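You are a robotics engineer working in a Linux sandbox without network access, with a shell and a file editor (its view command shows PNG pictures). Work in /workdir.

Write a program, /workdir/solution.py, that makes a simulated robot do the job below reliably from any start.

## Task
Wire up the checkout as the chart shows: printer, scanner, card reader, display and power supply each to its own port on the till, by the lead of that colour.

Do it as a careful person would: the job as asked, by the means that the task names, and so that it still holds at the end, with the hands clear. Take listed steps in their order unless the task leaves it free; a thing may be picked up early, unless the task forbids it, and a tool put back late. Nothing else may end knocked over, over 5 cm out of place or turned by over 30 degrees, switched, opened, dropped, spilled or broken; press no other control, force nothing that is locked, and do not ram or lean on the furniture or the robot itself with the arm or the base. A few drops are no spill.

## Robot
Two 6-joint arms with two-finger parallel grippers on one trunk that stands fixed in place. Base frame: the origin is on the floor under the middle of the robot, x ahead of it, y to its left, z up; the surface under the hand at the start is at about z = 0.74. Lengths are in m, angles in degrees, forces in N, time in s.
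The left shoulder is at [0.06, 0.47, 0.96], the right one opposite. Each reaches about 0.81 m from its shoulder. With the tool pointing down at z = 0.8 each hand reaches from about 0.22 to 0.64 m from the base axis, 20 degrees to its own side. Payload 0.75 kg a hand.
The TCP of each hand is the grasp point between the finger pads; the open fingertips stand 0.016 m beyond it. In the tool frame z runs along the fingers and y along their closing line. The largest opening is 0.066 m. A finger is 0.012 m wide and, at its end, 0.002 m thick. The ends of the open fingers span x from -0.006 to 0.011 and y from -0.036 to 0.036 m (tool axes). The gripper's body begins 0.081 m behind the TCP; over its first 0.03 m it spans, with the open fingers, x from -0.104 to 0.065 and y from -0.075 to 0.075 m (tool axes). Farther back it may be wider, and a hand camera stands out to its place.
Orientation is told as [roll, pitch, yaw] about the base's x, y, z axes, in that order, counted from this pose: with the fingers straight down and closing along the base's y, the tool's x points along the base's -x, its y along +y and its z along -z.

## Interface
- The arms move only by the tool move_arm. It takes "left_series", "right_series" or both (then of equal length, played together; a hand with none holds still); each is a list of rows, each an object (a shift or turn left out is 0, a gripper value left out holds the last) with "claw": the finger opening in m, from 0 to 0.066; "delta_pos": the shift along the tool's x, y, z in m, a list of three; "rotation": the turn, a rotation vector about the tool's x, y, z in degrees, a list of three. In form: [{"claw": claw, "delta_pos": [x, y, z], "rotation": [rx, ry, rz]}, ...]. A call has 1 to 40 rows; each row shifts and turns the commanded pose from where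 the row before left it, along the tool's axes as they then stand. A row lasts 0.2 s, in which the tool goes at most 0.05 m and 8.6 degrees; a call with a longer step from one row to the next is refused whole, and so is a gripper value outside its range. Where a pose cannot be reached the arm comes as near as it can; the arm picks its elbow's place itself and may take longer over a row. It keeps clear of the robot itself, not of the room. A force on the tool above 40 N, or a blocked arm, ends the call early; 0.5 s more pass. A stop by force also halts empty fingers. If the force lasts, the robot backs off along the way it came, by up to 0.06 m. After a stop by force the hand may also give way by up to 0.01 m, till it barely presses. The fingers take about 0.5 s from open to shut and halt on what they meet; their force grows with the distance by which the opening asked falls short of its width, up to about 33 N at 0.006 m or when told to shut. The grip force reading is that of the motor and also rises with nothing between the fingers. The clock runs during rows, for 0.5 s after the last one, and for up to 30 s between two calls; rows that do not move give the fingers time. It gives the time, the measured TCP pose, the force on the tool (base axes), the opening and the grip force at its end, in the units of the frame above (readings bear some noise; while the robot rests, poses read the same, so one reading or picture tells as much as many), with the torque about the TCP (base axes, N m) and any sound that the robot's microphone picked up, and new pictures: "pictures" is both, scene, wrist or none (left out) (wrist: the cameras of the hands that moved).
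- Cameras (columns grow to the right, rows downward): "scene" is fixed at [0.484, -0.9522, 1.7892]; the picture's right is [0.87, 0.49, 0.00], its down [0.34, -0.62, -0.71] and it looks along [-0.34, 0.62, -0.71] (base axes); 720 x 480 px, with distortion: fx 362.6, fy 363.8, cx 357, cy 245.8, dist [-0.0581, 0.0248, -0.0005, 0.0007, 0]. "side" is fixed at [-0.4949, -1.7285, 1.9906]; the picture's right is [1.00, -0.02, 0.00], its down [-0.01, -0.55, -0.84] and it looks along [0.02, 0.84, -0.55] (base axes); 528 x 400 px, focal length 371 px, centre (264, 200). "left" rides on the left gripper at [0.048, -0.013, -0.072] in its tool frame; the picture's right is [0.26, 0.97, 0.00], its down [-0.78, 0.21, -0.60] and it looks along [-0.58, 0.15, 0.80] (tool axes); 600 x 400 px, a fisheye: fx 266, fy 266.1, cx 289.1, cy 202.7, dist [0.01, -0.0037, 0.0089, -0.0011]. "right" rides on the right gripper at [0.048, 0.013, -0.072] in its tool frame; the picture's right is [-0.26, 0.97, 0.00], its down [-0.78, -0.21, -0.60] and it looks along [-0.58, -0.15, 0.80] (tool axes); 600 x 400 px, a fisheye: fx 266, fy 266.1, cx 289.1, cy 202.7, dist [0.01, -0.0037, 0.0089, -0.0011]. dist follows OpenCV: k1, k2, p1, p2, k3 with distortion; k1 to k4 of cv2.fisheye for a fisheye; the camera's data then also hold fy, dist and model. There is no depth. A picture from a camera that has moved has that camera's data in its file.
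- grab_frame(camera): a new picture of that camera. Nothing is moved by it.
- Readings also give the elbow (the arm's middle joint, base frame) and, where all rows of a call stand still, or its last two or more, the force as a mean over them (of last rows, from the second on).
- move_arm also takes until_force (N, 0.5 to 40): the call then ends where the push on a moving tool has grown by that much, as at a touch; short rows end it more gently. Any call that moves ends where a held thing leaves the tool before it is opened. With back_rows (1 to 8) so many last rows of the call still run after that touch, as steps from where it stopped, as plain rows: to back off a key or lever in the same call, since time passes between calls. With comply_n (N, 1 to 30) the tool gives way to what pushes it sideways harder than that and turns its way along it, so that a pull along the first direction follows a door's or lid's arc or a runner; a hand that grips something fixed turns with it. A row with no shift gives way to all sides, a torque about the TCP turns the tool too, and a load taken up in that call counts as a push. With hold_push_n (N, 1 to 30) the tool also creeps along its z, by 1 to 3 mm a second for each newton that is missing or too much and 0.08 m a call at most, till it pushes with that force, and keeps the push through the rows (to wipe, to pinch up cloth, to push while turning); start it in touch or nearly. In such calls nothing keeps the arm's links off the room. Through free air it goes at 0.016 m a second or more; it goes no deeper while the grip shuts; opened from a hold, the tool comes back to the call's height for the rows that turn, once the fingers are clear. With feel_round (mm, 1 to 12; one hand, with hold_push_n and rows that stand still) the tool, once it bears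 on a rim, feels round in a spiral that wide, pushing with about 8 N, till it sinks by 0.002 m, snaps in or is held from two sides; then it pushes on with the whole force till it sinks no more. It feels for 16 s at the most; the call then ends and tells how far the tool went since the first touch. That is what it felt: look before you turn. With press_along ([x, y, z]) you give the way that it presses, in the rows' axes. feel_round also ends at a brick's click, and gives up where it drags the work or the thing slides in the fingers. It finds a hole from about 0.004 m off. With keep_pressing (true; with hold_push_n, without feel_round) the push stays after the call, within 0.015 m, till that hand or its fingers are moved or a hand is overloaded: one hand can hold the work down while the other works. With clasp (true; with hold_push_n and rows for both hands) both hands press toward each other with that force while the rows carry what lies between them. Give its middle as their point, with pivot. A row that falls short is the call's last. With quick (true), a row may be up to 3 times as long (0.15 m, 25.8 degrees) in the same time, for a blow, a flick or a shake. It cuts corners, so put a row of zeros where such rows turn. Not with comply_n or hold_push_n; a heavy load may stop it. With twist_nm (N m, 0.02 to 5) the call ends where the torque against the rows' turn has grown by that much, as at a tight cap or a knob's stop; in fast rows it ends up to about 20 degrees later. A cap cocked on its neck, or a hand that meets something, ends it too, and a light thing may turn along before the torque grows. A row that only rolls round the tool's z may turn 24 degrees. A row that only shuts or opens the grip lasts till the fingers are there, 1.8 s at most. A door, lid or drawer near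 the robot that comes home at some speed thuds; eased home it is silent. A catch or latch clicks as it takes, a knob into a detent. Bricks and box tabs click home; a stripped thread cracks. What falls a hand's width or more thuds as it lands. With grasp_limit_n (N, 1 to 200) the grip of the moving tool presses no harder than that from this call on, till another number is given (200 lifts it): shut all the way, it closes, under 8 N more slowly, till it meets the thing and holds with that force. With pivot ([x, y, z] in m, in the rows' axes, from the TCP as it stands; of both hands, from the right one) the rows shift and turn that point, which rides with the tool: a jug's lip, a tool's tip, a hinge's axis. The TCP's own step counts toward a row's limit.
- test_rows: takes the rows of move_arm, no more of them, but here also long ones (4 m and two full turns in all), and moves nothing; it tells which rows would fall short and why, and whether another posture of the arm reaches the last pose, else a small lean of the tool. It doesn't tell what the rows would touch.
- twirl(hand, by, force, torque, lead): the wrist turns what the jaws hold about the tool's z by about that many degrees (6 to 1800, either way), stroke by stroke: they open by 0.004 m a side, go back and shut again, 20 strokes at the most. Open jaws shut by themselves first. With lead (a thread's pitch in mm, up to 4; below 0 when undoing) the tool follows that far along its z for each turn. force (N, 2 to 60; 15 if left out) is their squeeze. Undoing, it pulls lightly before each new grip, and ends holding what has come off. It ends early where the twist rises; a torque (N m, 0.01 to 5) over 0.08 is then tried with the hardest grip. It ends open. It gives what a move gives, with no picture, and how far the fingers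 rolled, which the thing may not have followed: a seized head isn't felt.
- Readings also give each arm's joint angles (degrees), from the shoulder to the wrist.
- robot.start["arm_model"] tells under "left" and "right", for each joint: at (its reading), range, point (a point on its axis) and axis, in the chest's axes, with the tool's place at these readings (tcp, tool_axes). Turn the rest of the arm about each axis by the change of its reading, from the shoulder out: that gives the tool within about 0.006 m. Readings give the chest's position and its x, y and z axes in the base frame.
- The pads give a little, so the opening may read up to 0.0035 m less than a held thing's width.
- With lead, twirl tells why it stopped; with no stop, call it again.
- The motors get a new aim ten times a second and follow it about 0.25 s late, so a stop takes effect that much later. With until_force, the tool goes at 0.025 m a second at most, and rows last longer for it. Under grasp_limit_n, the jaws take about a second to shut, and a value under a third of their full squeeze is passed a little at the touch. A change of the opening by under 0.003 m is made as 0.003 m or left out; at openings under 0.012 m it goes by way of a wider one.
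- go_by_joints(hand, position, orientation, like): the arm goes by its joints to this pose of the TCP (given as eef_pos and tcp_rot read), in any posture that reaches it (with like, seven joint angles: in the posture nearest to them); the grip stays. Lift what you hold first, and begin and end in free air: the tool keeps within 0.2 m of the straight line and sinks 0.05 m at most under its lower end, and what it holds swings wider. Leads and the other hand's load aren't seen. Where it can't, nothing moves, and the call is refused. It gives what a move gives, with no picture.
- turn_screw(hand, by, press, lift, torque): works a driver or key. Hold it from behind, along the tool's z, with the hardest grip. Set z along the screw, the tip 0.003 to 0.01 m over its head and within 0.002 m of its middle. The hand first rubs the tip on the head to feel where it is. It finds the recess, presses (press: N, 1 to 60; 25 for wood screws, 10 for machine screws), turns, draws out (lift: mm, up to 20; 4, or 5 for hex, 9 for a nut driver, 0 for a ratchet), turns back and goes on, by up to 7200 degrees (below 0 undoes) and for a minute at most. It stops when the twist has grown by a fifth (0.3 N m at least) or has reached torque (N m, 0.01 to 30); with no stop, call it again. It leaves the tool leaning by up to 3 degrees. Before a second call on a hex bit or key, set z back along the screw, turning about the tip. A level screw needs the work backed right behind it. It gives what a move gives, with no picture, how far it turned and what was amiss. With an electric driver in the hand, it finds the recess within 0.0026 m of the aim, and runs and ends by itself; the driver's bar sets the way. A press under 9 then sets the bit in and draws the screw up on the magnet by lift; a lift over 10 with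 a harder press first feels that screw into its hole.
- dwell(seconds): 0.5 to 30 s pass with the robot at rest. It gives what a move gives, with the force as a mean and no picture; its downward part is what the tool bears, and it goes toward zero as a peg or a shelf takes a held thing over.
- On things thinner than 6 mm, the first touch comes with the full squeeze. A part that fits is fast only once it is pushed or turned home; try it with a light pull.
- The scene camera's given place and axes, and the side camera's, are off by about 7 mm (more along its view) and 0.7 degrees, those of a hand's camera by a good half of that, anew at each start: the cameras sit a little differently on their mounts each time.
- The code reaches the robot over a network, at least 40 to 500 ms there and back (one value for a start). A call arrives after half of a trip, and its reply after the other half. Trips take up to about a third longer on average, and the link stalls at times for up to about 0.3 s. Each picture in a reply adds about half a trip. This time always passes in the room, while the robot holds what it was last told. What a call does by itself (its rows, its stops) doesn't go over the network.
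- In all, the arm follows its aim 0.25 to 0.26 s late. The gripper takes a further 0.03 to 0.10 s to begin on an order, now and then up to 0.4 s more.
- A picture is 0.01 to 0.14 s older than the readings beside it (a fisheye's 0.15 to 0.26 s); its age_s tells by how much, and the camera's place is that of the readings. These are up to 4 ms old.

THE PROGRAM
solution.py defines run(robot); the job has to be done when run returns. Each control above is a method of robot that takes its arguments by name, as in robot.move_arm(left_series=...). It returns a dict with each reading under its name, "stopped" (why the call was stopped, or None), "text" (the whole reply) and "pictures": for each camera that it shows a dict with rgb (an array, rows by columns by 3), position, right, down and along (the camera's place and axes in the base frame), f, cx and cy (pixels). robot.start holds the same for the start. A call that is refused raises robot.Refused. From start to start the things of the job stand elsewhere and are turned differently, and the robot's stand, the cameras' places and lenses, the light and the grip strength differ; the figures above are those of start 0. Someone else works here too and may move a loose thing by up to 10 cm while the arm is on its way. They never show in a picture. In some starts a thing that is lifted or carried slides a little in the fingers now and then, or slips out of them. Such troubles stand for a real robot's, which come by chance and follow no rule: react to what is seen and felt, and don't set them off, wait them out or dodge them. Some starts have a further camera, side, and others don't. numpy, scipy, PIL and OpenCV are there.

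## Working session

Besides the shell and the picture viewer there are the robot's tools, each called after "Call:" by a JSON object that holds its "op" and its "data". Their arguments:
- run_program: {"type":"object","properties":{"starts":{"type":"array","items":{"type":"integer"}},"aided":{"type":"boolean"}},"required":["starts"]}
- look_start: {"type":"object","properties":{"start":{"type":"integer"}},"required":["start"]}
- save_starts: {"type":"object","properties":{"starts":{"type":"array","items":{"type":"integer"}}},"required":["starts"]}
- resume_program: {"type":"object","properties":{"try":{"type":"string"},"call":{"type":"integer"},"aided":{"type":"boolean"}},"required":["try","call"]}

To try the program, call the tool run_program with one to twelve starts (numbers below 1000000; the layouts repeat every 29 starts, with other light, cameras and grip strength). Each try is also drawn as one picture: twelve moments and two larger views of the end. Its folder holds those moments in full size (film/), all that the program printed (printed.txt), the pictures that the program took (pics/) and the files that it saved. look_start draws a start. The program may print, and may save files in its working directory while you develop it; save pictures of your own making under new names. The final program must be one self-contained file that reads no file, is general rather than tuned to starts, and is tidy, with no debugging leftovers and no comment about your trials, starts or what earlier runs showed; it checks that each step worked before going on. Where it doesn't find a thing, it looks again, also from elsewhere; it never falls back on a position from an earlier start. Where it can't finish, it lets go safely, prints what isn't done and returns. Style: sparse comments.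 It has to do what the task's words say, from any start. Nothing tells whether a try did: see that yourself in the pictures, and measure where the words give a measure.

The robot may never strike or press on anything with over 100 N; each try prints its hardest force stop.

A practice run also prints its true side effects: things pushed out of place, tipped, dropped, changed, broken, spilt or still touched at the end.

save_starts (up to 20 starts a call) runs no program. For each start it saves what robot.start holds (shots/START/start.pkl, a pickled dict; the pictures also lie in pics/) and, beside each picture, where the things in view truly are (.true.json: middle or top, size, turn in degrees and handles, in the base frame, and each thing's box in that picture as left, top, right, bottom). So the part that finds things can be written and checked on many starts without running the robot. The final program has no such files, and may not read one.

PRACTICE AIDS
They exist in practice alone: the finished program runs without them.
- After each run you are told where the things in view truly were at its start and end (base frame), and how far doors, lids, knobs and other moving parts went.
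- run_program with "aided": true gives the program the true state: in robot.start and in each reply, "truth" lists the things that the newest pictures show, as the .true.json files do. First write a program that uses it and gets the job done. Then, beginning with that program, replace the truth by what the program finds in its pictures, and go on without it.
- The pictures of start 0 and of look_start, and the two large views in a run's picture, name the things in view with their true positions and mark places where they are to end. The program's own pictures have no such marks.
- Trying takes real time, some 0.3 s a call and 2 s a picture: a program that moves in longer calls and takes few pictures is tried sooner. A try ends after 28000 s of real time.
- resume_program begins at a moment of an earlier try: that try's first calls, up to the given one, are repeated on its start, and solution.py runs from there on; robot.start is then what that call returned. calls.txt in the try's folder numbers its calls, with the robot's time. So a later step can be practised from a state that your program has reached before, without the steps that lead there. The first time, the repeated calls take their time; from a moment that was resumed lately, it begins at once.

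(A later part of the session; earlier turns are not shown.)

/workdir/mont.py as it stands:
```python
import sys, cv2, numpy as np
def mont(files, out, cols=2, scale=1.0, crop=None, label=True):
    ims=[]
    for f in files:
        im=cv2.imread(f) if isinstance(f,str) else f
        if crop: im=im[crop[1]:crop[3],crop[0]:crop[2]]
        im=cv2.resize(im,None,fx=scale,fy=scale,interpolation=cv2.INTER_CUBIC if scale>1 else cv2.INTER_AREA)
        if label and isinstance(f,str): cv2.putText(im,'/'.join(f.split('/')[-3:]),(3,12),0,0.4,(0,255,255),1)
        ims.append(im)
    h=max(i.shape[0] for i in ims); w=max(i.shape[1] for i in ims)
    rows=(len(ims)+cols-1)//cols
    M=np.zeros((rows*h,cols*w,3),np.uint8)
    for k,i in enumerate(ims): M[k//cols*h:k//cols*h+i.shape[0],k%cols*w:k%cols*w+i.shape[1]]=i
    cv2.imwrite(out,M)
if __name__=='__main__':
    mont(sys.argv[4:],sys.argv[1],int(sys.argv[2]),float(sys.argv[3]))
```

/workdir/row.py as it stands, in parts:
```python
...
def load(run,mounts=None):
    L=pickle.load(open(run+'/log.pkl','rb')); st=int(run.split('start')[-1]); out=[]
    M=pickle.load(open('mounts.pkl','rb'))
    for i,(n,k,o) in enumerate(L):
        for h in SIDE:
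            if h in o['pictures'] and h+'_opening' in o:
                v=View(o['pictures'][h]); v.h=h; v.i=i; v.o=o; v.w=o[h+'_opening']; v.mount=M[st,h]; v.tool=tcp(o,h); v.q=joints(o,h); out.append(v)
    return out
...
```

```bash
cd /workdir && cat src/c_row.py src/c_zplug.py
```

```text
# ---- The row of devices ----

# The sockets from left to right (printer, scanner, the till's five, card reader, display, power supply),
# each with the lead that the chart gives it.
SOCKET_Y = np.array([345, 195, 90, 45, 0, -45, -90, -185, -290, -385]) * MM
SOCKET_LEAD = ['grey', 'red', 'grey', 'red', 'blue', 'yellow', 'black', 'blue', 'yellow', 'black']
SOCKET_Z = 40 * MM
PALE_DEVICES = (0, 8)
HOLE = {'grey': (6.72, 2.88), 'red': (6.72, 2.88), 'blue': (6.62, 4.53), 'yellow': (7.63, 2.88), 'black': (3.06, 3.06)}
DARK_FEET = ((195, 33), (0, 118), (-185, 35), (-385, 28))


def row_edges():
    rows = []
    for k, y in enumerate(SOCKET_Y / MM):
        plate, (a, b) = 1 if k in PALE_DEVICES else -1, HOLE[SOCKET_LEAD[k]]
        for s in (1, -1):
            rows += [((0, y + u, 40.1 + 9.65 * s), (0, 1, 0), (0, 0, s), plate) for u in np.linspace(-12, 12, 7)]
            rows += [((0, y + 15.1 * s, 40 + u), (0, 0, 1), (0, s, 0), plate) for u in (-6, -2, 2, 6)]
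            if a > b:
                rows += [((0, y + u * a, 40 + b * s), (0, 1, 0), (0, 0, s), 1) for u in (-0.45, 0, 0.45)]
                rows += [((0, y + a * s, 40), (0, 0, 1), (0, s, 0), 1)]
            else:
                rows += [((0, y + a * s * c, 40 + a * s * n), (0, -n, c), (0, s * c, s * n), 1)
                         for c, n in ((1, 0), (0.707, 0.707), (0, 1), (-0.707, 0.707))]
    for y, half in DARK_FEET:
        rows += [((1.6, y + u, 1), (0, 1, 0), (0, 0, -1), 1) for u in np.linspace(6 - half, half - 6, half // 5)]
    return Edges([(np.array(at) * MM, *rest) for at, *rest in rows])


ROW = row_edges()


def track_row(view, camera, spread, reaches, hidden=None):
    """Refines the camera's pose on the row's edges. Gives it, its information, and the edges met and looked for."""
    x = np.zeros(6)
    for reach in reaches:
        to_camera = inv(camera @ twist(x * UNIT))
        uv, normal, strength, scale = view.find_edges(ROW, to_camera, reach)
        visible = view.sees(apply(to_camera, ROW.at)) & (scale > 0.55)
        if hidden:
            visible &= ~hidden(apply(to_camera, ROW.at))
        use = visible & (strength > 3)
        if use.sum() < 12:
            return camera, np.zeros((6, 6)), 0, max(visible.sum(), 1)
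        x, r, information = robust_fit(
            lambda x: view.misfit(apply(inv(camera @ twist(x * UNIT)), ROW.at[use]), uv[use], normal[use]),
            x, spread, max(reach / 8, 0.25))
    return camera @ twist(x * UNIT), information, np.sum(np.abs(r) < 0.6), visible.sum()


def search_row(view, camera, span):
    """The shift of the camera, within span (mm), at which the row's edges show best."""
    use = view.sees(apply(inv(camera), ROW.at))
    if use.sum() < 12:
        return camera
    axes = [np.arange(-s, s + 0.1, step) * MM for s, step in zip(span, (3, 1.5, 1.5))]
    shifts = np.stack(np.meshgrid(*axes), -1).reshape(-1, 1, 3)
    a, b = (sample(view.grey, view.pixels(apply(inv(camera), ROW.at[use] + s * ROW.out[use] - shifts)))
            for s in (1.3 * MM, -1.3 * MM))
    score = np.tanh((a - b) * ROW.sign[use] / (0.15 * (a + b) + 2)).sum(1)
    return shift(*shifts[score.argmax(), 0]) @ camera


def plate_peaks(view):
    """Likely socket plates: their (y, z) on the assumed front of the row, their pixels and their scores."""
    y, z = np.meshgrid(view.camera[1, 3] + 0.3 - np.arange(600) * MM, 0.12 - np.arange(170) * MM)
    points = apply(inv(view.camera), np.stack([0 * y, y, z], -1))
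    uv = view.pixels(points)
    image = np.log(sample(view.grey, uv) + 8)
    best = np.full(image.shape, -1, np.float32)
    for size in (0.68, 0.76, 0.85, 0.95, 1.07, 1.2, 1.35, 1.5):
        a, b = int(21 * size), int(15 * size)
        u, v = np.abs(np.meshgrid(np.arange(-a, a + 1) / size, np.arange(-b, b + 1) / size))
        plate = cv2.GaussianBlur(((u < 15) & (v < 10)) - 0.7 * ((u < 5.5) & (v < 2.8)), (0, 0), 1)
        padded = cv2.copyMakeBorder(image, b, b, a, a, cv2.BORDER_REPLICATE)
        best = np.maximum(best, cv2.matchTemplate(padded, plate.astype(np.float32), cv2.TM_CCOEFF_NORMED))
    window = np.ones((15, 25))
    best[cv2.erode(view.sees(points).astype(np.uint8), window) == 0] = -1
    i, j = np.nonzero((best == cv2.dilate(best, window)) & (best > 0.5))
    top = np.argsort(-best[i, j])[:14]
    i, j = i[top], j[top]
    return np.c_[y[i, j], z[i, j]], uv[i, j], best[i, j]


def lock_row(view):
    """The camera's pose from the plates in a picture of the till, when the row's place is only roughly known."""
    places, uv, scores = plate_peaks(view)
    places = places - [view.camera[1, 3], 0]
    matches = {}
    for three in combinations(np.argsort(-places[:, 0]), 3):
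        y, z = places[list(three)].T
        gaps = -np.diff(y)
        if gaps.min() < 0.025 or gaps.max() > 0.075 or abs(z[1] - np.interp(-y[1], -y[::2], z[::2])) > 0.003:
            continue
        for first in (2, 3, 4):
            pairs = dict(zip(range(first, first + 3), three))
            for grown in (0.06, 0.11, 0.16):
                known, (y, z) = SOCKET_Y[list(pairs)], places[list(pairs.values())].T
                terms = np.vstack([np.c_[known, np.ones(len(y)), -known * y], [0, 0, 0.0015]])
                h = np.linalg.lstsq(terms, np.r_[y, 0], rcond=None)[0]
                want_y = (h[0] * SOCKET_Y + h[1]) / (1 + h[2] * SOCKET_Y)
                want_z = np.c_[want_y, np.ones(10)] @ np.linalg.lstsq(np.c_[y, np.ones(len(y))], z, rcond=None)[0]
                for k in set(range(10)) - set(pairs) - set(PALE_DEVICES):
                    gap = np.abs(known - SOCKET_Y[k]).min()
                    off = np.hypot(places[:, 0] - want_y[k], 1.5 * (places[:, 1] - want_z[k]))
                    if gap < grown and off.min() < 0.003 + 0.1 * gap:
                        pairs[k] = off.argmin()
            matches[tuple(sorted(pairs.items()))] = scores[list(pairs.values())].sum()
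    best = None, 0
    for pairs in sorted(matches, key=matches.get)[-3:]:
        sockets, peaks = np.array(pairs).T
        points = np.c_[0 * sockets, SOCKET_Y[sockets], SOCKET_Z + 0 * sockets]
        start = view.camera[:3, 3] * [1, 0, 1] + [0, np.mean(SOCKET_Y[sockets] - places[peaks, 0]), 0]

        def camera(x):
            return frame((twist(x) @ view.camera)[:3, :3], start + x[:3])

        fit = least_squares(lambda x: np.r_[(view.pixels(apply(inv(camera(x)), points)) - uv[peaks]).ravel(),
                                            x / [0.05, 0.1, 0.008, 0.07, 0.06, 0.08]], np.zeros(6))
        pose, _, met, sought = track_row(view, camera(fit.x), np.array([15.0] * 3 + [4] * 3), (4, 3, 2))
        if met > max(best[1], 0.75 * sought, 110):
            best = pose, met
    return best[0]


# ---- Plugs ----

# In mm: the body's length, half width, half height and corner radius; the nose's length, half width and
# half height; the strain relief's length and end radii. A plug's frame sits at the foot of its nose, x forward.
SHAPES = {'grey': (30.2, 8.4, 5, 2.7, 8.8, 6.15, 1.1, 10, 4.2, 2.8),
          'red': (30.4, 8.5, 5.05, 2.9, 8.8, 6.15, 1.1, 10, 4.2, 2.9),
          'blue': (29.9, 7.5, 6.55, 2.3, 11.4, 5.95, 3.95, 10, 4.1, 2.9),
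          'yellow': (29.9, 10.4, 5.55, 2.45, 8.4, 7.15, 1.5, 10, 4.1, 2.8),
          'black': (29.7, 5.85, 6, 2.1, 9.9, 2.6, 2.6, 10, 4.2, 2.8)}


def box_planes(centre, half):
    return np.c_[np.vstack([np.eye(3), -np.eye(3)]), np.r_[-np.add(centre, half), np.subtract(centre, half)]]


def box_outline(centre, half, radius, eye, counts):
    """Rows of (point, direction, normal) on the outline of a rounded box as seen from eye."""
    inner, rows = np.subtract(half, radius), []
    for axis, along in enumerate(np.eye(3)):
        others = [k for k in range(3) if k != axis]
        for signs in ((1, 1), (1, -1), (-1, 1), (-1, -1)):
            middle = np.array(centre, float)
            middle[others] += inner[others] * signs
            out = unit(np.cross(along, middle - eye))
            out *= np.sign(out[others] @ signs)
            if (out[others] * signs >= 0).all():
                rows += [(middle + radius * out + along * inner[axis] * ((2 * k + 1) / counts[axis] - 1) * 0.95, along, out)
                         for k in range(counts[axis])]
    return rows


class Shape:
    def __init__(self, colour, sizes):
        self.colour = colour
        self.length, self.half_width, self.half_height, self.radius, self.nose, *rest = np.array(sizes) * MM
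        self.nose_half, self.relief, self.relief_radii = rest[:2], rest[2], rest[3:]
        self.centre, self.half = (-self.length / 2, 0, 0), np.array([self.length / 2, self.half_width, self.half_height])
        self.body = box_planes(self.centre, self.half)
        self.whole = box_planes((-0.018, 0, 0), self.half + [0.014, 0.002, 0.002])

    def outline(self, eye):
        """The plug's outline as seen from eye; the sign is -1 on the plastic and 0 on the metal."""
        body = box_outline(self.centre, self.half, self.radius, eye, (12, 8, 3))
        round_nose = self.nose_half[0] == self.nose_half[1]
        nose = box_outline((self.nose / 2, 0, 0), (self.nose / 2, *self.nose_half), 0.999 * self.nose_half[0] * round_nose,
                           eye, (3, 1, 0) if round_nose else (4, 6, 1))
        relief = []
        for u in np.linspace(0.15, 0.85, 5):
            middle = np.array([-self.length - u * self.relief, 0, 0])
            out = unit(np.cross([1, 0, 0], middle - eye))
            relief += [(middle + s * out * np.interp(u, (0, 1), self.relief_radii), (1, 0, 0), s * out) for s in (1, -1)]
        edges = Edges([(*row, -1) for row in body + relief] + [(*row, 0) for row in nose])
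        part = np.repeat([0, 1, 2], [len(body), len(relief), len(nose)])
        rays = edges.at - eye
        cone = box_planes((-self.length - self.relief, 0, 0), (self.relief, 3.6 * MM, 3 * MM))
        edges.clear = ~np.choose(part, [blocked(cone, eye, 2 * rays), blocked(self.body, eye, 2 * rays, 0.3 * MM),
                                        blocked(self.body, eye, 2 * rays, 0.1 * MM)])
        return edges


PLUGS = {colour: Shape(colour, sizes) for colour, sizes in SHAPES.items()}
TABLE = np.stack(np.meshgrid(np.arange(-0.25, -0.02, 0.01), np.arange(-0.5, 0.5, 0.01), 0), -1).reshape(-1, 3)


def likeness(view, colour):
    """How much each pixel looks like a lead of this colour: about 0 for the bare table, 1 for the lead."""
    points = apply(inv(view.camera), TABLE)
    points = points[view.sees(points)]
    points = points[np.argsort(np.linalg.norm(points, axis=1))[:500]]
    white = np.median(sample(view.rgb, view.pixels(points))[:], 0) if len(points) else np.full(3, view.grey.mean())
    red, green, blue = np.moveaxis(view.rgb / white.astype(np.float32), -1, 0)
    value = np.maximum(np.maximum(red, green), blue) + 0.03
    if colour == 'grey':
        tint = cv2.GaussianBlur((blue - (red + green) / 2) / value / 0.055, (0, 0), 0.7)
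        plain = np.clip((value - 0.22) / 0.12, 0, 1) * np.clip(3 - np.abs(red - green) / value / 0.03, 0, 1)
        return np.clip(np.minimum(tint, 4.5 - tint), -0.3, 1.2) * plain
    if colour == 'black':
        return np.clip((0.7 - value) / 0.35, 0, 1) * np.clip(2 - np.ptp([red, green, blue], axis=0) / 0.08, 0, 1)
    lead = {'red': red - 1.6 * green, 'yellow': np.minimum(0.8 * red, green) - blue, 'blue': blue - green}[colour]
    return np.clip(lead / value / 0.3, 0, 1)


def plug_edges(view, like, edges, pose, reach, faint):
    """Like View.find_edges, for colour edges at which the likeness falls off outward."""
    uv, normal, grid, steps, _ = view.across(edges, pose, reach + 2)
    colours, alike = sample(view.rgb, grid).mean(2), sample(like, grid).mean(2)
    rise = np.linalg.norm(colours[:, 2:] - colours[:, :-2], axis=-1)
    plastic = edges.sign[:, None] < 0
    if faint:
        rise = np.where(plastic, 0.4 * rise + 60 * (alike[:, :-2] - alike[:, 2:]), rise)
    fall = np.where(plastic, np.clip(2 * (alike[:, :-8] - alike[:, 8:]), 0, 1), 1)
    offset, strength = best_peak(rise[:, 2:-2], steps[4:-4], reach, fall)
    return uv + offset[:, None] * normal, normal, strength


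def track_plug(view, like, shape, pose, spread, reaches=(5, 3, 2)):
    """Refines a plug's pose (camera frame) on its outline. Gives it, and the edges met and looked for."""
    x, middle = np.zeros(6), shift(-shape.length / 2)
    before, after = pose @ middle, inv(middle)
    for reach in reaches:
        pose = before @ twist(x * UNIT) @ after
        edges = shape.outline(inv(pose)[:3, 3])
        uv, normal, strength = plug_edges(view, like, edges, pose, reach, shape.colour == 'grey')
        visible = edges.clear & view.sees(apply(pose, edges.at), 0.2 * MM)
        use = visible & (strength > 4)
        if use.sum() < 12:
            return pose, 0, max(visible.sum(), 1)
        x, r, information = robust_fit(lambda x: view.misfit(apply(before @ twist(x * UNIT) @ after, edges.at[use]),
                                                   uv[use], normal[use]), x, spread, max(reach / 6, 0.4))
    view.info = information + np.diag(spread ** -2.0)
    return before @ twist(x * UNIT) @ after, np.sum(np.abs(r) < 0.9), visible.sum()


def search_plug(view, like, shape, pose, shifts, turns):
    """Among turns (twists about its middle) and shifts of a pose (camera frame), where a plug shows best."""
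    middle, best = shift(-shape.length / 2), (-np.inf, pose)
    gap = 2 * np.linalg.norm(pose[:3, 3]) / view.focal[0]
    for turn in turns:
        turned = pose @ middle @ twist(turn) @ inv(middle)
        edges = shape.outline(inv(turned)[:3, 3])
        use = edges.clear & (edges.sign < 0)
        inner, outer = (sample(like, view.pixels(apply(turned, edges.at[use] + s * edges.out[use] + shifts[:, None])))
                        for s in (-gap, gap))
        score = (inner - outer).mean(1)
        if score.max() > best[0]:
            best = score.max(), turned @ shift(*shifts[score.argmax()])
    return best


def lattice(*axes):
    return np.stack(np.meshgrid(*axes), -1).reshape(-1, len(axes))
```

```bash
cd /workdir && cat src/d_arm.py src/e_job.py xlib.py x3.py rec.py
```

```text
# ---- The arms ----

COMPLIANCE = np.array([0.8, 0.17, 0.24, 0.7, 0.36, 4]) * DEG


class Trouble(Exception):
    """A step did not work."""


class Arm:
    """One arm. The motors' readings are corrected by what its camera has measured."""

    def __init__(self, robot, name, side):
        self.robot, self.name, self.side = robot, name, side
        self.mount = frame(orthonormal([[0.2567 * side, 0.9665, 0], [-0.776, 0.2062 * side, -0.596],
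                                        [-0.5761, 0.1529 * side, 0.803]]), [0.0482, -0.0129 * side, -0.0728])
        self.row = shift(0.495, 0.035, 0.74)
        self.zeros, self.flange, self.trim = np.zeros(6), np.eye(4), np.eye(4)
        self.take(robot.start)
        self.command, self.lead = self.reading, np.zeros(6)

    def take(self, reply):
        self.reply = reply
        turn = Rotation.from_euler('xyz', reply[self.name + '_tcp_rot'], degrees=True).as_matrix()
        self.reading = frame(turn @ DOWN, reply[self.name + '_eef_pos'])
        self.q = np.delete(reply[self.name + '_joint angles'], 2) * DEG
        self.opening = reply[self.name + '_opening']
        self.force = np.array(reply[self.name + '_wrist_force'])

    def corrected(self, q, reading, zeros):
        return forward(self.side, q + zeros) @ inv(forward(self.side, q)) @ reading

    def pose(self):
        return inv(self.row) @ self.corrected(self.q, self.reading, self.zeros) @ self.flange @ self.trim

    def joints_for(self, pose):
        return inverse(self.side, self.row @ pose @ inv(self.flange @ self.trim)) - self.zeros

    def reaches(self, pose, margin=0):
        q = self.joints_for(pose)
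        inside = (q > LIMITS[0] + 4 * DEG).all() and (q < LIMITS[1] - 4 * DEG).all()
        return inside and q[2] > (30 + margin) * DEG and q[4] > 12 * DEG

    def sag(self, q):
        """How far each joint hangs off its aim, and the half width of its friction's dead band."""
        load = weight_torques(self.side, q)
        hang = load * [0, 0.165, 0.12, 0.6, 0.6, 0]
        band = np.abs(load) * [0, 0.135, 0.17, 0, 0, 0] + [0.12, 0, 0, 0.2, 0.2, 0.1]
        return hang * DEG, band * DEG

    def send(self, aims, claw=None, **options):
        """Plays joint aims as rows; long steps are split."""
        rows = []
        for q in aims:
            target = forward(self.side, q)
            step = untwist(inv(self.command) @ target)
            parts = int(max(np.linalg.norm(step[:3]) / 0.048, np.linalg.norm(step[3:]) / (8.3 * DEG))) + 1
            for pose in [between(self.command, target, (i + 1) / parts) for i in range(parts)]:
                step, self.command = untwist(inv(self.command) @ pose), pose
                rows.append({'delta_pos': step[:3].tolist(), 'rotation': (step[3:] / DEG).tolist()})
        if claw is not None:
            rows[0]['claw'] = float(claw)
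        for first in range(0, len(rows), 40):
            extra = options if first + 40 >= len(rows) else {}
            self.take(self.robot.move_arm(**{self.name + '_series': rows[first:first + 40]}, **extra))
            if self.reply['stopped']:
                self.command = forward(self.side, self.q - self.sag(self.q)[0])
                raise Trouble(self.reply['stopped'])

    def jump(self, pose):
        """Goes by the joints, through free air; this also fixes the commanded pose."""
        q = self.joints_for(pose)
        target = forward(self.side, q - self.sag(q)[0])
        angles = Rotation.from_matrix(target[:3, :3] @ DOWN).as_euler('xyz', degrees=True)
        self.take(self.robot.go_by_joints(hand=self.name, position=target[:3, 3].tolist(), orientation=angles.tolist(),
                                          like=np.insert(q / DEG, 2, 0).tolist()))
        self.command = target

    def aims_along(self, path):
        """Aims that lead each joint along the path by its friction, and then let it rest."""
        aims, way, before = [], np.zeros(6), self.q
        for q in path:
            hang, band = self.sag(q)
            way = np.clip(way + (q - before) / (0.15 * DEG), -1, 1)
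            aims.append(q - hang + way * band)
            before = q
        return aims + [aims[-1], q - hang]

    def move(self, *poses, step=0.04, turn=7.5, claw=None, **options):
        path, here = [], self.pose()
        for pose in poses:
            gap = untwist(inv(here) @ pose)
            count = int(max(np.linalg.norm(gap[:3]) / step, np.linalg.norm(gap[3:]) / (turn * DEG))) + 1
            path += [self.joints_for(between(here, pose, (i + 1) / count)) for i in range(count)]
            here = pose
        self.send(self.aims_along(path), claw, **options)

    def advance(self, pose, point, force=0.0):
        """One step to pose, pressing a point of the hand along x. The joints keep the lead that they have needed."""
        q = self.joints_for(pose)
        push = jacobian(self.side, q, (self.row @ pose @ point)[:3, 3])[:3].T @ self.row[:3, 0] * force
        aim = q - self.sag(q)[0] + self.lead + COMPLIANCE * push
        self.send([aim, aim])

    def learn(self, pose, gain):
        self.lead += gain * (self.joints_for(pose) - self.joints_for(self.pose()))

    def grip(self, claw, **options):
        self.take(self.robot.move_arm(**{self.name + '_series': [{'claw': float(claw)}]}, **options))

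    def look(self):
        reply = self.robot.move_arm(**{self.name + '_series': [{}]}, pictures='wrist')
        self.take(reply)
        return View(reply['pictures'][self.name], self)


def calibrate(arms, sightings):
    """Fits the row's place and each arm's true joint zeros to the camera poses that the row has shown."""
    spread = np.r_[50, 100, 2, 3, np.tile([1.2, 0.5, 0.5, 3, 2, 2.5, 0.7, 0.7, 0.8, 0.2, 0.2, 0.1], len(arms))]

    def unpack(x):
        row = frame(rot_z(x[3] * DEG), x[:3] * MM + [0.495, 0.035, 0.74])
        return row, {arm: (part[:6] * DEG, twist(part[6:] * UNIT)) for arm, part in zip(arms, x[4:].reshape(-1, 12))}

    def residuals(x):
        row, parts = unpack(x)
        out = [x / spread]
        for view, weight in sightings:
            zeros, flange = parts[view.arm]
            camera = view.arm.corrected(view.q, view.reading, zeros) @ flange @ view.arm.mount
            out.append(weight @ (untwist(inv(row @ view.camera) @ camera) / UNIT))
        return np.concatenate(out)

    x = np.zeros(len(spread))
    for step in range(5):
        r, jac = linearise(lambda d: residuals(x + d), len(x))
        misfit = np.sum(r[len(x):].reshape(-1, 6) ** 2, 1)
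        weight = np.r_[np.ones(len(x)), np.repeat(1 / (1 + misfit / 20 * (step > 1)), 6)]
        x -= np.linalg.solve(jac.T * weight @ jac, jac.T * weight @ r)
    row, parts = unpack(x)
    for arm in arms:
        arm.row, (arm.zeros, arm.flange), arm.trim = row, parts[arm], np.eye(4)
    return misfit


# ---- The job ----

class Job:
    def __init__(self, robot):
        self.arms = [Arm(robot, 'left', 1), Arm(robot, 'right', -1)]
        self.sightings = []

    def in_base(self, arm, x, y, z, pitch=0, yaw=0):
        """A pose given in the base frame, with y and yaw toward the arm's own side."""
        return inv(arm.row) @ hand_pose((x, y * arm.side, z), pitch, yaw * arm.side)

    def park(self, arm):
        arm.move(self.in_base(arm, 0.3, 0.4, 0.98))

    def measure_mount(self, arm):
        for y in (0.3, 0.2, 0.4):
            arm.move(self.in_base(arm, 0.33, y, 0.96, 10), claw=0.066)
            wide = arm.look()
            arm.grip(0.02)
            mount, quality = fit_mount([wide, arm.look()], arm.mount)
            TRACE.append(('mount', arm.name, quality))
            if quality > 0.4:
                arm.mount = mount
                return arm.grip(0.066)
        raise Trouble(f'the {arm.name} camera does not show the fingers clearly')

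    def sight(self, view, camera):
        """Adds a picture of the row to the calibration."""
        camera, information, met, sought = track_row(view, camera, np.array([10.0] * 3 + [2] * 3), (5, 3, 3, 2))
        TRACE.append(('sight', view.arm.name, met, sought))
        if met < max(0.75 * sought, 30):
            return False
        view.camera = camera
        doubt = np.linalg.inv(information + 1e-3 * np.eye(6)) + np.diag([0.3] * 3 + [0.06] * 3) ** 2
        self.sightings.append((view, np.linalg.cholesky(np.linalg.inv(doubt)).T))
        TRACE.append(('misfit', calibrate(self.arms, self.sightings)))
        return True

    def survey(self, arm):
        for x, y in ((0.37, 0.06), (0.33, 0.0), (0.33, 0.14), (0.3, 0.07)):
            arm.move(self.in_base(arm, x, y, 0.92, -45))
            view = arm.look()
            camera = lock_row(view)
            if camera is not None and self.sight(view, camera):
                break
        else:
            raise Trouble('the till is not in sight')
        middle = 0.07 * arm.side
        for y, z, pitch, yaw in ((0.15, 0.18, -45, 0), (0.27, 0.18, -45, 0), (0.2, 0.19, 0, 0), (0.15, 0.16, -25, -60),
                                 (0.03, 0.16, -25, 45)):
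            pose = hand_pose((-0.14, y * arm.side, z), pitch, yaw * arm.side)
            if arm.reaches(pose):
                arm.move(pose)
                view = arm.look()
                self.sight(view, search_row(view, view.camera, (9, 12, 9)))
        self.park(arm)

    def prepare(self):
        for arm in self.arms:
            arm.jump(self.in_base(arm, 0.33, 0.3, 0.98))
        for arm in self.arms:
            self.measure_mount(arm)
        for arm in self.arms:
            self.survey(arm)


TRACE = []
TILT = frame(rot_y(-25 * DEG) @ DOWN)
def truth_plugs(reply, row, colour):
    out = []
    for t in reply.get('truth', []):
        if t['name'] == colour + ' plug':
            p = inv(row) @ frame(rot_z((t['yaw'] + 90) * DEG), t['centre']) @ shift(t['size'][2] / 2 - PLUGS[colour].nose)
            p[2, 3] = PLUGS[colour].half_height
            out.append(p)
    return out
def flat(p, shape):
    return frame(rot_z(np.arctan2(p[1, 0], p[0, 0])), p[:3, 3])
def grasp_pose(plug):
    G = plug @ shift(-0.0175) @ TILT
    G[2, 3] = 0.0198
    return G
def refine(arm, shape, plug, span, turn):
    v = arm.look(); like = likeness(v, shape.colour)
    sc, T = search_plug(v, like, shape, inv(v.camera) @ plug, lattice(np.arange(-span, span + .1), np.arange(-span, span + .1), [0]) * MM, [[0, 0, 0, 0, 0, a * DEG] for a in range(-turn, turn + 1, 3)])
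    T, m, n = track_plug(v, like, shape, T, np.array([3, 3, 1., 1, 1, 4]))
    return flat(v.camera @ T, shape), v
def in_hand(arm, shape, H, search=True):
    v = arm.look(); like = likeness(v, shape.colour); T = inv(arm.mount) @ H
    if search: sc, T = search_plug(v, like, shape, T, lattice(np.arange(-3, 3.1), [0], np.arange(-2, 2.1)) * MM, [[0, 0, 0, 0, a * DEG, 0] for a in range(-6, 7, 3)])
    T, m, n = track_plug(v, like, shape, T, np.array([3, .5, 2., 1.5, 4, 1.5]))
    return arm.mount @ T, v, m, n
def trim(arm, v, shape, H, span=None):
    P = inv(H) @ arm.mount
    cam, info, met, sought = track_row(v, search_row(v, v.camera, span) if span else v.camera, np.array([1.5] * 3 + [0.3] * 3), (4, 3, 2), lambda p: blocked(shape.whole, P[:3, 3], p @ P[:3, :3].T))
    d = untwist(inv(v.camera @ inv(arm.mount) @ H) @ cam @ inv(arm.mount) @ H) / UNIT
    if met > 0.7 * sought: arm.trim = arm.trim @ arm.mount @ inv(v.camera) @ cam @ inv(arm.mount); v.camera = cam
    return d, met, sought
def run(robot):
    job = Job(robot); job.prepare()
    L, R = job.arms
    TRACE.append(('cal', L.row, [(a.zeros, a.flange, a.mount) for a in job.arms]))
    for colour, arm, k in (('red', L, 1), ('blue', R, 7), ('yellow', L, 5), ('black', L, 6), ('black', R, 6), ('grey', R, 3)):
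        shape = PLUGS[colour]
        arm.trim = np.eye(4)
        seat = shift(0, SOCKET_Y[k], SOCKET_Z)
        if not arm.reaches(seat @ shift(-0.0175, 0, 0.014) @ TILT): continue
        arm.move(job.in_base(arm, 0.33, {'red': .35, 'blue': .1, 'grey': .3}.get(colour, .12), 1.0), claw=0.066); arm.look()
        for plug in truth_plugs(arm.reply, arm.row, colour):
            if not arm.reaches(grasp_pose(plug)) or plug[0, 3] > -0.02: continue
            def shot(tag, v, *more):
                TRACE.append(('shot', colour, tag, arm.name, len(robot.log) - 1, v.camera, H, arm.pose(), arm.opening, k, *more))
            def note(tag):
                TRACE.append(('note', colour, tag, off(), arm.force, len(robot.log) - 1))
            try:
                arm.move(shift(z=0.16) @ grasp_pose(plug), shift(z=0.06) @ grasp_pose(plug), claw=0.066)
                plug, v = refine(arm, shape, plug, 15, 12)
                arm.move(shift(z=0.025) @ grasp_pose(plug), claw=0.04)
                plug, v = refine(arm, shape, plug, 4, 3)
                G = grasp_pose(plug)
                arm.move(G, step=0.008)
                H = inv(arm.pose()) @ plug; H = frame(inv(TILT)[:3, :3], H[:3, 3] * [1, 0, 1])
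                arm.grip(0)
                arm.move(shift(z=0.05) @ G, step=0.02)
                H, v, m, n = in_hand(arm, shape, H); shot('lift', v, m, n)
                S = lambda x, y=0, z=0: shift(x * MM - shape.nose, y * MM, z * MM) @ seat @ inv(H)
                tip = lambda: H @ shift(shape.nose)
                off = lambda: untwist(inv(seat) @ arm.pose() @ tip()) / UNIT
                arm.move(shift(z=0.08) @ G, shift(-0.04, 0, 0.05) @ S(-20), S(-40), S(-28))
                trim(arm, arm.look(), shape, H, (6, 6, 6))
                arm.lead = None
                for y, z in ((0, 0), (0, 1), (0, -1), (1, 0), (0, 0)):
                    arm.move(S(-22, y, z), step=0.006)
                    if arm.lead is None or not arm.lead.any(): arm.lead = arm.sag(arm.q)[1] * np.clip((arm.joints_for(S(0)) - arm.joints_for(S(-10))) / (0.2 * DEG), -1, 1)
                    for x in (-18, -15, -12, -9, -6, -3):
                        arm.advance(S(x, y, z), tip()); arm.learn(S(x, y, z), 0.5 * (x > -18)); note(f'a{x}')
                        if x == -9:
                            H1, v, m, n = in_hand(arm, shape, H, False)
                            if colour != 'black' and m > 0.6 * n: H = H1
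                            shot('gap', v, m, n, *trim(arm, v, shape, H))
                    arm.advance(S(0, y, z), tip()); note('a0')
                    for force in (2, 4, 6, 9, 12, 15, 18, 21, 24, 27, 30):
                        e = off()
                        if np.hypot(e[1], e[2]) > 3 or np.linalg.norm(arm.force) > 33: break
                        arm.advance(S(e[0] + 0.5, y, z), tip(), force); note(f'f{force}')
                    arm.advance(S(off()[0], y, z), tip(), 0); note('relax')
                    shot('end', arm.look())
                    if off()[0] > 3:
                        lead = arm.lead; arm.lead = -lead
                        for force in (3, 6, 9, 12, 15, 18, 22, 26):
                            arm.advance(S(off()[0] - 0.5), tip(), -force); note(f'p{force}')
                            if off()[0] < 0 or np.linalg.norm(arm.force) > 33: break
                        arm.lead = lead
                        if off()[0] > 0: break
            except Trouble as e:
                TRACE.append(('trouble', colour, str(e)))
            arm.lead = np.zeros(6)
            if off()[0] < 0: arm.move(shift(-0.06, 0, 0) @ arm.pose(), shift(z=0.08) @ G, shift(z=0.002) @ G)
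            arm.grip(0.03); shot('open', arm.look())
            arm.move(shift(-0.01, 0, 0.04) @ arm.pose()); shot('after', arm.look())
            arm.move(shift(-0.03, 0, 0.08) @ arm.pose())
            job.park(arm)
            break


import pickle as _pk
class Rec:
    def __init__(s,r): s.r=r; s.start=r.start; s.Refused=r.Refused; s.log=[('start',{},r.start)]
    def __getattr__(s,n):
        def f(**k):
            o=getattr(s.r,n)(**k); s.log.append((n,k,o)); return o
        return f
_run=run
def run(robot):
    r=Rec(robot)
    try: _run(r)
    finally:
        _pk.dump(r.log,open('log.pkl','wb')); _pk.dump(globals().get('TRACE'),open('trace.pkl','wb'))
```

```bash
cd /workdir; cat lay.py vw.py an11.py; python lay.py | head -80; ls runs; ls runs/011* | head -30
```

```text
from core import *
import pickle,json,glob
from mont import mont
np.set_printoptions(precision=0,suppress=True,linewidth=200)
def things(s):
    out={}
    for f in glob.glob(f'shots/{s}/pics/*.true.json'):
        for t in json.load(open(f))['things']: out[(t['name'],tuple(t['centre']))]=t
    return list(out.values())
if __name__=='__main__':
  for st in (29,41):
    T=pickle.load(open(f'runs/011_start{st}/trace.pkl','rb')); print(st,[t for t in T if t[0]=='cal'][0][1][:3,3]*1000)
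  for s in range(29):
    T=things(s); ch=[t for t in T if 'chart' in t['name']]
    print(s,[np.array(c['centre'][:2])*1000 for c in ch],' '.join(f"{t['name'][:3]}({t['centre'][0]*1000:.0f},{t['centre'][1]*1000:.0f},{(t['yaw']+270)%360-180:.0f})" for t in sorted(T,key=lambda t:t['name']) if 'plug' in t['name']))
from core import *
import pickle,sys
from mont import mont
class FA: pass
def shots(d):
    L=pickle.load(open(d+'/log.pkl','rb')); T=pickle.load(open(d+'/trace.pkl','rb')); cal=[t for t in T if t[0]=='cal'][0]
    for t in T:
        if t[0]!='shot': continue
        _,c,tag,name,i,cam,H,pose,op,k,*more=t
        a=FA(); a.mount=cal[2][name=='right'][2]; a.q=a.reading=None; a.opening=op; a.pose=lambda:pose
        v=View(L[i][2]['pictures'][name],a); v.raw=L[i][2]['pictures'][name]['rgb']; v.camera=cam; v.c=c; v.tag=tag; v.H=H; v.k=k; v.name=name; v.tool=pose; v.reply=L[i][2]; v.row=cal[1]
        yield v
def crop(v,size=55,px=440,dots=True,gain=None):
    sh=PLUGS[v.c]; T=inv(v.arm.mount)@v.H; c=v.pixels(apply(T,[0,0,0])); s=px/2/size
    A=np.array([[-s,0,px/2+s*c[0]],[0,-s,px/2+s*c[1]]]); im=cv2.warpAffine(v.raw.astype(np.float32),A,(px,px),flags=cv2.INTER_CUBIC).clip(0,255)
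    im=(255*(im/255)**0.6).astype(np.uint8)[...,::-1].copy()
    if dots:
        E=sh.outline(inv(T)[:3,3])
        for u in v.pixels(apply(T,E.at[E.clear])): cv2.circle(im,tuple((A@np.r_[u,1]).round().astype(int).tolist()),1,(0,255,0),-1)
        for u in v.pixels(apply(inv(v.camera),ROW.at)):
            if np.abs(u).max()<2000: cv2.circle(im,tuple((A@np.r_[u,1]).round().astype(int).tolist()),1,(255,0,255),-1)
    cv2.putText(im,f'{v.c} {v.tag} {v.k} {v.name}',(3,14),0,.5,(0,255,255)); return im
if __name__=='__main__':
    tags=sys.argv[2].split(',')
    mont([crop(v) for v in shots(sys.argv[1]) if v.tag in tags],'v/a.png',int(sys.argv[3]))
from core import *
import pickle,sys
np.set_printoptions(precision=1,suppress=True,linewidth=220)
for d in sys.argv[2:]:
  L=pickle.load(open(d+'/log.pkl','rb')); T=pickle.load(open(d+'/trace.pkl','rb')); line=''
  for t in T:
    if t[0]=='trouble': print(line,t[2][:90]); line=''
    if t[0]=='shot' and t[2] in('lift',): print('==',d[-2:],t[1],t[3],t[9])
    if t[0]=='shot' and t[2]=='gap': line+=f'[{t[10]}/{t[11]} {t[13]}/{t[14]}] '
    if t[0]=='shot' and t[2]=='end':
        tr=max([p for p in L[t[4]][2]['truth'] if p['name']==t[1]+' plug'],key=lambda p:p['centre'][2]); print(line,'tilt',tr['tilt'],tr['yaw']); line=''
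    if t[0]=='note':
        e=t[3]; snd=[v for k,v in L[t[5]][2].items() if 'sound' in k or 'hear' in k]
        if t[2] in sys.argv[1].split(','): continue
        line+=f'{t[2]}:{e[0]:.1f},{e[1]:.1f},{e[2]:.1f}'+(f'({np.linalg.norm(t[4]):.0f})' if t[2][0] in 'fp' else '')+(str(snd) if snd else '')+' '
  print(line)
29 [497.  35. 738.]
41 [444.  -8. 739.]
0 [] bla(384,45,118) bla(419,63,118) blu(300,-107,83) blu(340,-112,83) gre(411,-242,-61) gre(447,-222,-61) red(388,386,115) red(424,402,115) yel(304,159,-93) yel(344,156,-93)
1 [] bla(398,87,111) bla(435,102,111) blu(287,-98,122) blu(324,-75,131) gre(314,-301,-92) gre(359,-310,-96) red(388,405,64) red(422,385,62) yel(304,80,-108) yel(338,65,-104)
2 [] bla(419,78,103) bla(458,87,103) blu(299,-83,97) blu(338,-78,97) gre(392,-318,-71) gre(430,-305,-71) red(317,440,80) red(356,433,80) yel(272,114,-119) yel(307,94,-119)
3 [] bla(413,93,104) bla(452,103,104) blu(323,-86,102) blu(362,-78,101) gre(395,-221,-106) gre(433,-232,-106) red(408,422,86) red(448,419,86) yel(291,217,-97) yel(331,213,-97)
4 [] bla(389,129,101) bla(428,137,101) blu(293,-24,116) blu(329,-7,116) gre(377,-317,-60) gre(411,-297,-60) red(296,417,105) red(335,427,105) yel(303,202,-89) yel(343,203,-89)
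5 [] bla(382,50,111) bla(420,64,111) blu(254,-59,92) blu(294,-57,92) gre(366,-324,-103) gre(405,-333,-103) red(409,284,54) red(441,260,54) yel(324,142,-94) yel(364,139,-94)
6 [] bla(430,55,88) bla(470,54,88) blu(309,10,70) blu(346,-4,70) gre(366,-414,-86) gre(406,-412,-86) red(375,277,115) red(411,294,115) yel(288,146,-99) yel(327,139,-99)
7 [array([756., -74.])] bla(408,122,95) bla(448,126,95) blu(265,-42,68) blu(302,-57,68) gre(378,-364,-79) gre(417,-357,-79) red(395,418,89) red(435,418,89) yel(300,74,-98) yel(340,68,-98)
8 [] bla(408,152,53) bla(441,128,53) blu(269,-11,87) blu(311,-13,88) gre(410,-242,-88) gre(450,-240,-88) red(285,414,68) red(322,400,68) yel(293,152,-103) yel(332,143,-103)
9 [] bla(422,168,100) bla(461,175,100) blu(256,5,96) blu(296,9,96) gre(396,-324,-102) gre(435,-332,-102) red(319,461,75) red(357,450,75) yel(298,125,-115) yel(334,108,-115)
10 [] bla(341,48,91) bla(381,49,91) blu(309,-130,109) blu(346,-117,109) gre(376,-240,-71) gre(414,-227,-71) red(381,411,90) red(421,411,90) yel(333,154,-82) yel(373,159,-82)
11 [] bla(411,110,92) bla(434,92,102) blu(276,-91,104) blu(315,-81,104) gre(400,-293,-95) gre(440,-296,-96) red(387,337,77) red(443,281,85) yel(287,38,-102) yel(340,25,-112)
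12 [array([700.,  30.])] bla(328,35,75) bla(367,25,75) blu(277,-172,118) blu(312,-152,120) gre(364,-420,-93) gre(420,-442,-93) red(332,370,109) red(369,383,109) yel(215,72,-84) yel(255,77,-84)
13 [array([755., 138.])] bla(422,198,113) bla(458,214,113) blu(307,-15,74) blu(345,-26,74) gre(399,-194,-121) gre(434,-215,-121) red(324,503,64) red(360,485,64) yel(277,154,-106) yel(315,143,-106)
14 [] bla(402,90,69) bla(441,78,70) blu(248,-60,102) blu(291,-34,101) gre(281,-291,-101) gre(330,-285,-97) red(425,472,87) red(465,471,86) yel(268,82,-116) yel(306,69,-117)
15 [] bla(413,84,86) bla(453,81,86) blu(248,103,83) blu(288,98,83) gre(408,-256,-118) gre(443,-275,-118) red(421,398,88) red(461,397,88) yel(307,200,-81) yel(347,206,-81)
16 [array([710., -66.])] bla(343,90,102) bla(382,98,102) blu(247,-162,118) blu(283,-143,118) gre(391,-465,-91) gre(431,-466,-91) red(334,277,59) red(369,257,59) yel(261,34,-118) yel(296,16,-118)
17 [] bla(463,235,104) bla(501,245,104) blu(354,76,100) blu(393,83,99) gre(449,-275,-79) gre(488,-267,-78) red(441,541,124) red(474,564,124) yel(369,246,-108) yel(407,234,-108)
18 [] bla(392,73,68) bla(430,58,68) blu(284,-103,108) blu(322,-91,108) gre(404,-247,-66) gre(441,-231,-66) red(348,408,84) red(388,403,84) yel(299,205,-67) yel(336,221,-67)
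19 [] bla(418,115,81) bla(458,108,81) blu(325,-128,64) blu(361,-145,64) gre(366,-354,-78) gre(405,-346,-78) red(419,383,72) red(457,370,72) yel(316,133,-73) yel(354,145,-73)
20 [array([757.,  40.])] bla(387,53,116) bla(423,71,116) blu(315,-43,92) blu(355,-41,92) gre(304,-326,-63) gre(339,-308,-63) red(391,423,116) red(427,441,116) yel(253,122,-85) yel(293,126,-85)
21 [] bla(424,109,85) bla(464,105,85) blu(311,-74,100) blu(350,-67,100) gre(293,-312,-101) gre(332,-320,-101) red(404,452,77) red(443,443,77) yel(304,194,-92) yel(344,192,-92)
22 [] bla(394,133,117) bla(430,151,117) blu(417,-15,95) blu(457,-12,95) gre(392,-283,-76) gre(431,-274,-76) red(425,328,83) red(465,323,83) yel(295,103,-109) yel(333,90,-109)
23 [] bla(407,77,93) bla(447,80,93) blu(328,-90,74) blu(366,-101,74) gre(437,-413,-75) gre(476,-403,-75) red(407,298,116) red(443,315,116) yel(265,156,-93) yel(305,154,-93)
24 [array([707.,  62.])] bla(383,261,89) bla(423,260,89) blu(277,107,92) blu(318,108,92) gre(279,-231,-69) gre(316,-217,-68) red(439,595,106) red(478,606,106) yel(222,202,-125) yel(255,179,-125)
25 [] bla(412,89,107) bla(450,101,107) blu(299,-29,97) blu(339,-24,97) gre(395,-265,-78) gre(434,-257,-78) red(428,431,93) red(468,433,93) yel(320,144,-83) yel(360,149,-83)
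26 [array([764., -20.])] bla(428,126,94) bla(468,129,94) blu(290,-95,106) blu(325,-88,104) gre(359,-353,-76) gre(400,-372,-89) red(389,313,40) red(421,280,54) yel(307,73,-85) yel(358,67,-98)
27 [array([754.,  16.])] bla(393,104,115) bla(430,120,115) blu(323,-159,95) blu(363,-156,95) gre(303,-346,-93) gre(343,-348,-93) red(380,335,80) red(419,328,80) yel(284,49,-89) yel(324,50,-89)
28 [] bla(384,190,97) bla(424,195,97) blu(290,15,109) blu(371,38,107) gre(328,-262,-83) gre(369,-262,-92) red(406,453,67) red(442,434,64) yel(306,208,-95) yel(340,186,-102)
003_start0
004_start0
005_start29
005_start30
005_start31
005_start32
005_start33
005_start34
005_start35
005_start36
005_start37
005_start38
005_start39
005_start40
006_start29
006_start30
006_start31
007_start29
008_start29
008_start30
008_start41
008_start42
009_start29
009_start30
009_start41
010_start29
011_start29
011_start41
runs/011_start29:
calls.txt
film
film.png
log.pkl
pics
printed.txt
solution.py
trace.pkl

runs/011_start41:
calls.txt
film
film.png
log.pkl
pics
printed.txt
solution.py
trace.pkl
```

View /workdir/start0/pics/000_scene.png

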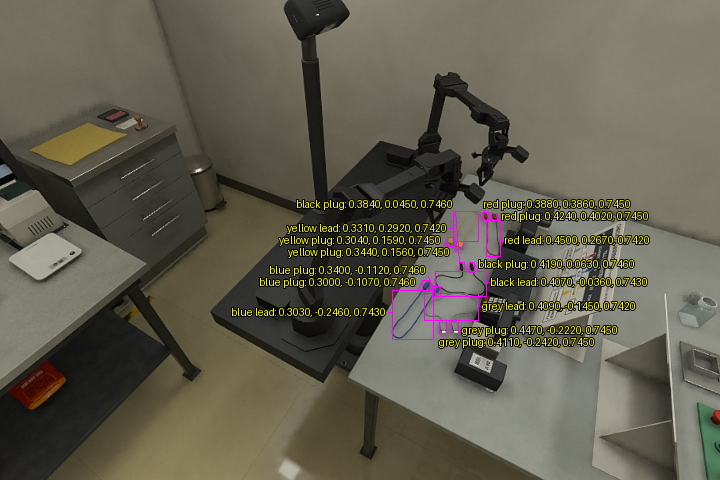

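```bash
cd /workdir && cat mont.py plot.py; ls runs/005_start29/pics | head -40; ls runs/011_start29/pics | head -30; python - <<'E'
import pickle
L=pickle.load(open('runs/011_start29/log.pkl','rb'))
print(len(L)); r=L[30][2]; print({k:(v if k not in('pictures','truth') else '..') for k,v in r.items()})
for n,k,r in L:
    if r.get('truth'):
        print([t for t in r['truth'] if 'lead' in t['name']][:1]); print(sorted(set(t['name'] for t in r['truth']))); break
E
```

```text
import sys, cv2, numpy as np
def mont(files, out, cols=2, scale=1.0, crop=None, label=True):
    ims=[]
    for f in files:
        im=cv2.imread(f) if isinstance(f,str) else f
        if crop: im=im[crop[1]:crop[3],crop[0]:crop[2]]
        im=cv2.resize(im,None,fx=scale,fy=scale,interpolation=cv2.INTER_CUBIC if scale>1 else cv2.INTER_AREA)
        if label and isinstance(f,str): cv2.putText(im,'/'.join(f.split('/')[-3:]),(3,12),0,0.4,(0,255,255),1)
        ims.append(im)
    h=max(i.shape[0] for i in ims); w=max(i.shape[1] for i in ims)
    rows=(len(ims)+cols-1)//cols
    M=np.zeros((rows*h,cols*w,3),np.uint8)
    for k,i in enumerate(ims): M[k//cols*h:k//cols*h+i.shape[0],k%cols*w:k%cols*w+i.shape[1]]=i
    cv2.imwrite(out,M)
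if __name__=='__main__':
    mont(sys.argv[4:],sys.argv[1],int(sys.argv[2]),float(sys.argv[3]))
import numpy as np, cv2
COL=[(200,0,0),(0,0,220),(0,150,0),(0,140,220),(160,0,160),(120,120,0),(60,60,60)]
def plot(series,title='',w=300,h=240,line=False,xr=None,yr=None):
    im=np.full((h,w,3),255,np.uint8); a=np.vstack([np.c_[x,y] for x,y in series])
    lo,hi=np.nanmin(a,0),np.nanmax(a,0)
    if xr: lo[0],hi[0]=xr
    if yr: lo[1],hi[1]=yr
    pad=(hi-lo)*.05+1e-9; lo=lo-pad; hi=hi+pad
    f=lambda x,y:(int((x-lo[0])/(hi[0]-lo[0])*(w-1)),int((hi[1]-y)/(hi[1]-lo[1])*(h-1)))
    for k in (0,1):
        s=10**np.floor(np.log10((hi[k]-lo[k])/4)); s*=[m for m in (1,2,5,10) if (hi[k]-lo[k])/(s*m)<9][0]
        for t in np.arange(np.ceil(lo[k]/s),hi[k]/s)*s:
            c=(150,)*3 if abs(t)<1e-12 else (225,)*3
            if k==0: cv2.line(im,f(t,lo[1]),f(t,hi[1]),c); cv2.putText(im,f'{t:.3g}',(f(t,0)[0]+2,h-4),0,.33,(0,0,0))
            else: cv2.line(im,f(lo[0],t),f(hi[0],t),c); cv2.putText(im,f'{t:.3g}',(2,f(0,t)[1]-2),0,.33,(0,0,0))
    for (x,y),c in zip(series,COL*9):
        p=[f(u,v) for u,v in zip(x,y) if np.isfinite(u+v)]
        for q in p: cv2.circle(im,q,2,c,-1)
        if line and p: cv2.polylines(im,[np.array(p)],False,c)
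    cv2.putText(im,title,(40,12),0,.45,(0,0,0)); cv2.rectangle(im,(0,0),(w-1,h-1),(0,0,0)); return im
000_left.json
000_left.png
000_right.json
000_right.png
000_scene.json
000_scene.png
000_side.json
000_side.png
001_left.json
001_left.png
002_right.json
002_right.png
004_left.json
004_left.png
005_left.json
005_left.png
006_left.json
006_left.png
008_left.json
008_left.png
009_left.json
009_left.png
010_left.json
010_left.png
012_left.json
012_left.png
013_left.json
013_left.png
014_left.json
014_left.png
016_left.json
016_left.png
017_left.json
017_left.png
019_left.json
019_left.png
020_left.json
020_left.png
022_left.json
022_left.png
000_left.json
000_left.png
000_right.json
000_right.png
000_scene.json
000_scene.png
000_side.json
000_side.png
004_left.json
004_left.png
007_left.json
007_left.png
010_right.json
010_right.png
013_right.json
013_right.png
017_left.json
017_left.png
019_left.json
019_left.png
022_left.json
022_left.png
024_left.json
024_left.png
027_left.json
027_left.png
030_left.json
030_left.png
034_right.json
034_right.png
340
{'stopped': None, 'text': "time_s: 49.7\nleft_eef_pos: [0.2923, 0.4079, 0.9813]\nleft_tcp_rot: [2.6, 3.0, -2.0]\nleft_wrist_force: [0.9, -1.0, -1.1]\nleft_moment: [-0.03, -0.07, 0.04]\nleft_opening: 0.066\nleft_finger_force: 0.0\nleft_joint angles: [16.4, -17.9, 0.0, 124.0, -1.8, 77.5, 14.7]\nleft_elbow: [0.0261, 0.48, 1.2639]\nright_eef_pos: [0.354, -0.2264, 0.9209]\nright_tcp_rot: [-1.0, -46.1, 1.7]\nright_wrist_force: [1.1, 1.6, 0.4]\nright_moment: [-0.08, 0.01, -0.13]\nright_opening: 0.066\nright_finger_force: 0.2\nright_joint angles: [58.3, 0.5, 0.0, 131.3, -66.8, 41.7, 107.1]\nright_elbow: [0.0928, -0.4169, 1.259]\nright joints allow a turn about the tool's z of: [60.0, -280.0]\nchest position: [-0.0001, -0.0, 0.96]\nchest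 axes: [[1.0, 0.0, 0.0], [0.0, 1.0, 0.0], [0.0, 0.0, 1.0]]\nhead pan, tilt: [-9.5, 47.2]", 'time_s': 49.7, 'left_eef_pos': [0.2923, 0.4079, 0.9813], 'left_tcp_rot': [2.6, 3.0, -2.0], 'left_wrist_force': [0.9, -1.0, -1.1], 'left_moment': [-0.03, -0.07, 0.04], 'left_opening': 0.066, 'left_finger_force': 0.0, 'left_joint angles': [16.4, -17.9, 0.0, 124.0, -1.8, 77.5, 14.7], 'left_elbow': [0.0261, 0.48, 1.2639], 'right_eef_pos': [0.354, -0.2264, 0.9209], 'right_tcp_rot': [-1.0, -46.1, 1.7], 'right_wrist_force': [1.1, 1.6, 0.4], 'right_moment': [-0.08, 0.01, -0.13], 'right_opening': 0.066, 'right_finger_force': 0.2, 'right_joint angles': [58.3, 0.5, 0.0, 131.3, -66.8, 41.7, 107.1], 'right_elbow': [0.0928, -0.4169, 1.259], "right joints allow a turn about the tool's z of": [60.0, -280.0], 'chest position': [-0.0001, -0.0, 0.96], 'chest axes': [[1.0, 0.0, 0.0], [0.0, 1.0, 0.0], [0.0, 0.0, 1.0]], 'head pan, tilt': [-9.5, 47.2], 'truth': '..', 'pictures': '..'}
[{'name': 'grey lead', 'centre': [0.409, -0.145, 0.742], 'corners': [[0.401, -0.222, 0.745], [0.49, -0.105, 0.742], [0.428, -0.075, 0.742], [0.335, -0.209, 0.742]], 'top_z': 0.745}]
['black lead', 'black plug', 'blue lead', 'blue plug', 'grey lead', 'grey plug', 'red lead', 'red plug', 'yellow lead', 'yellow plug']
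```

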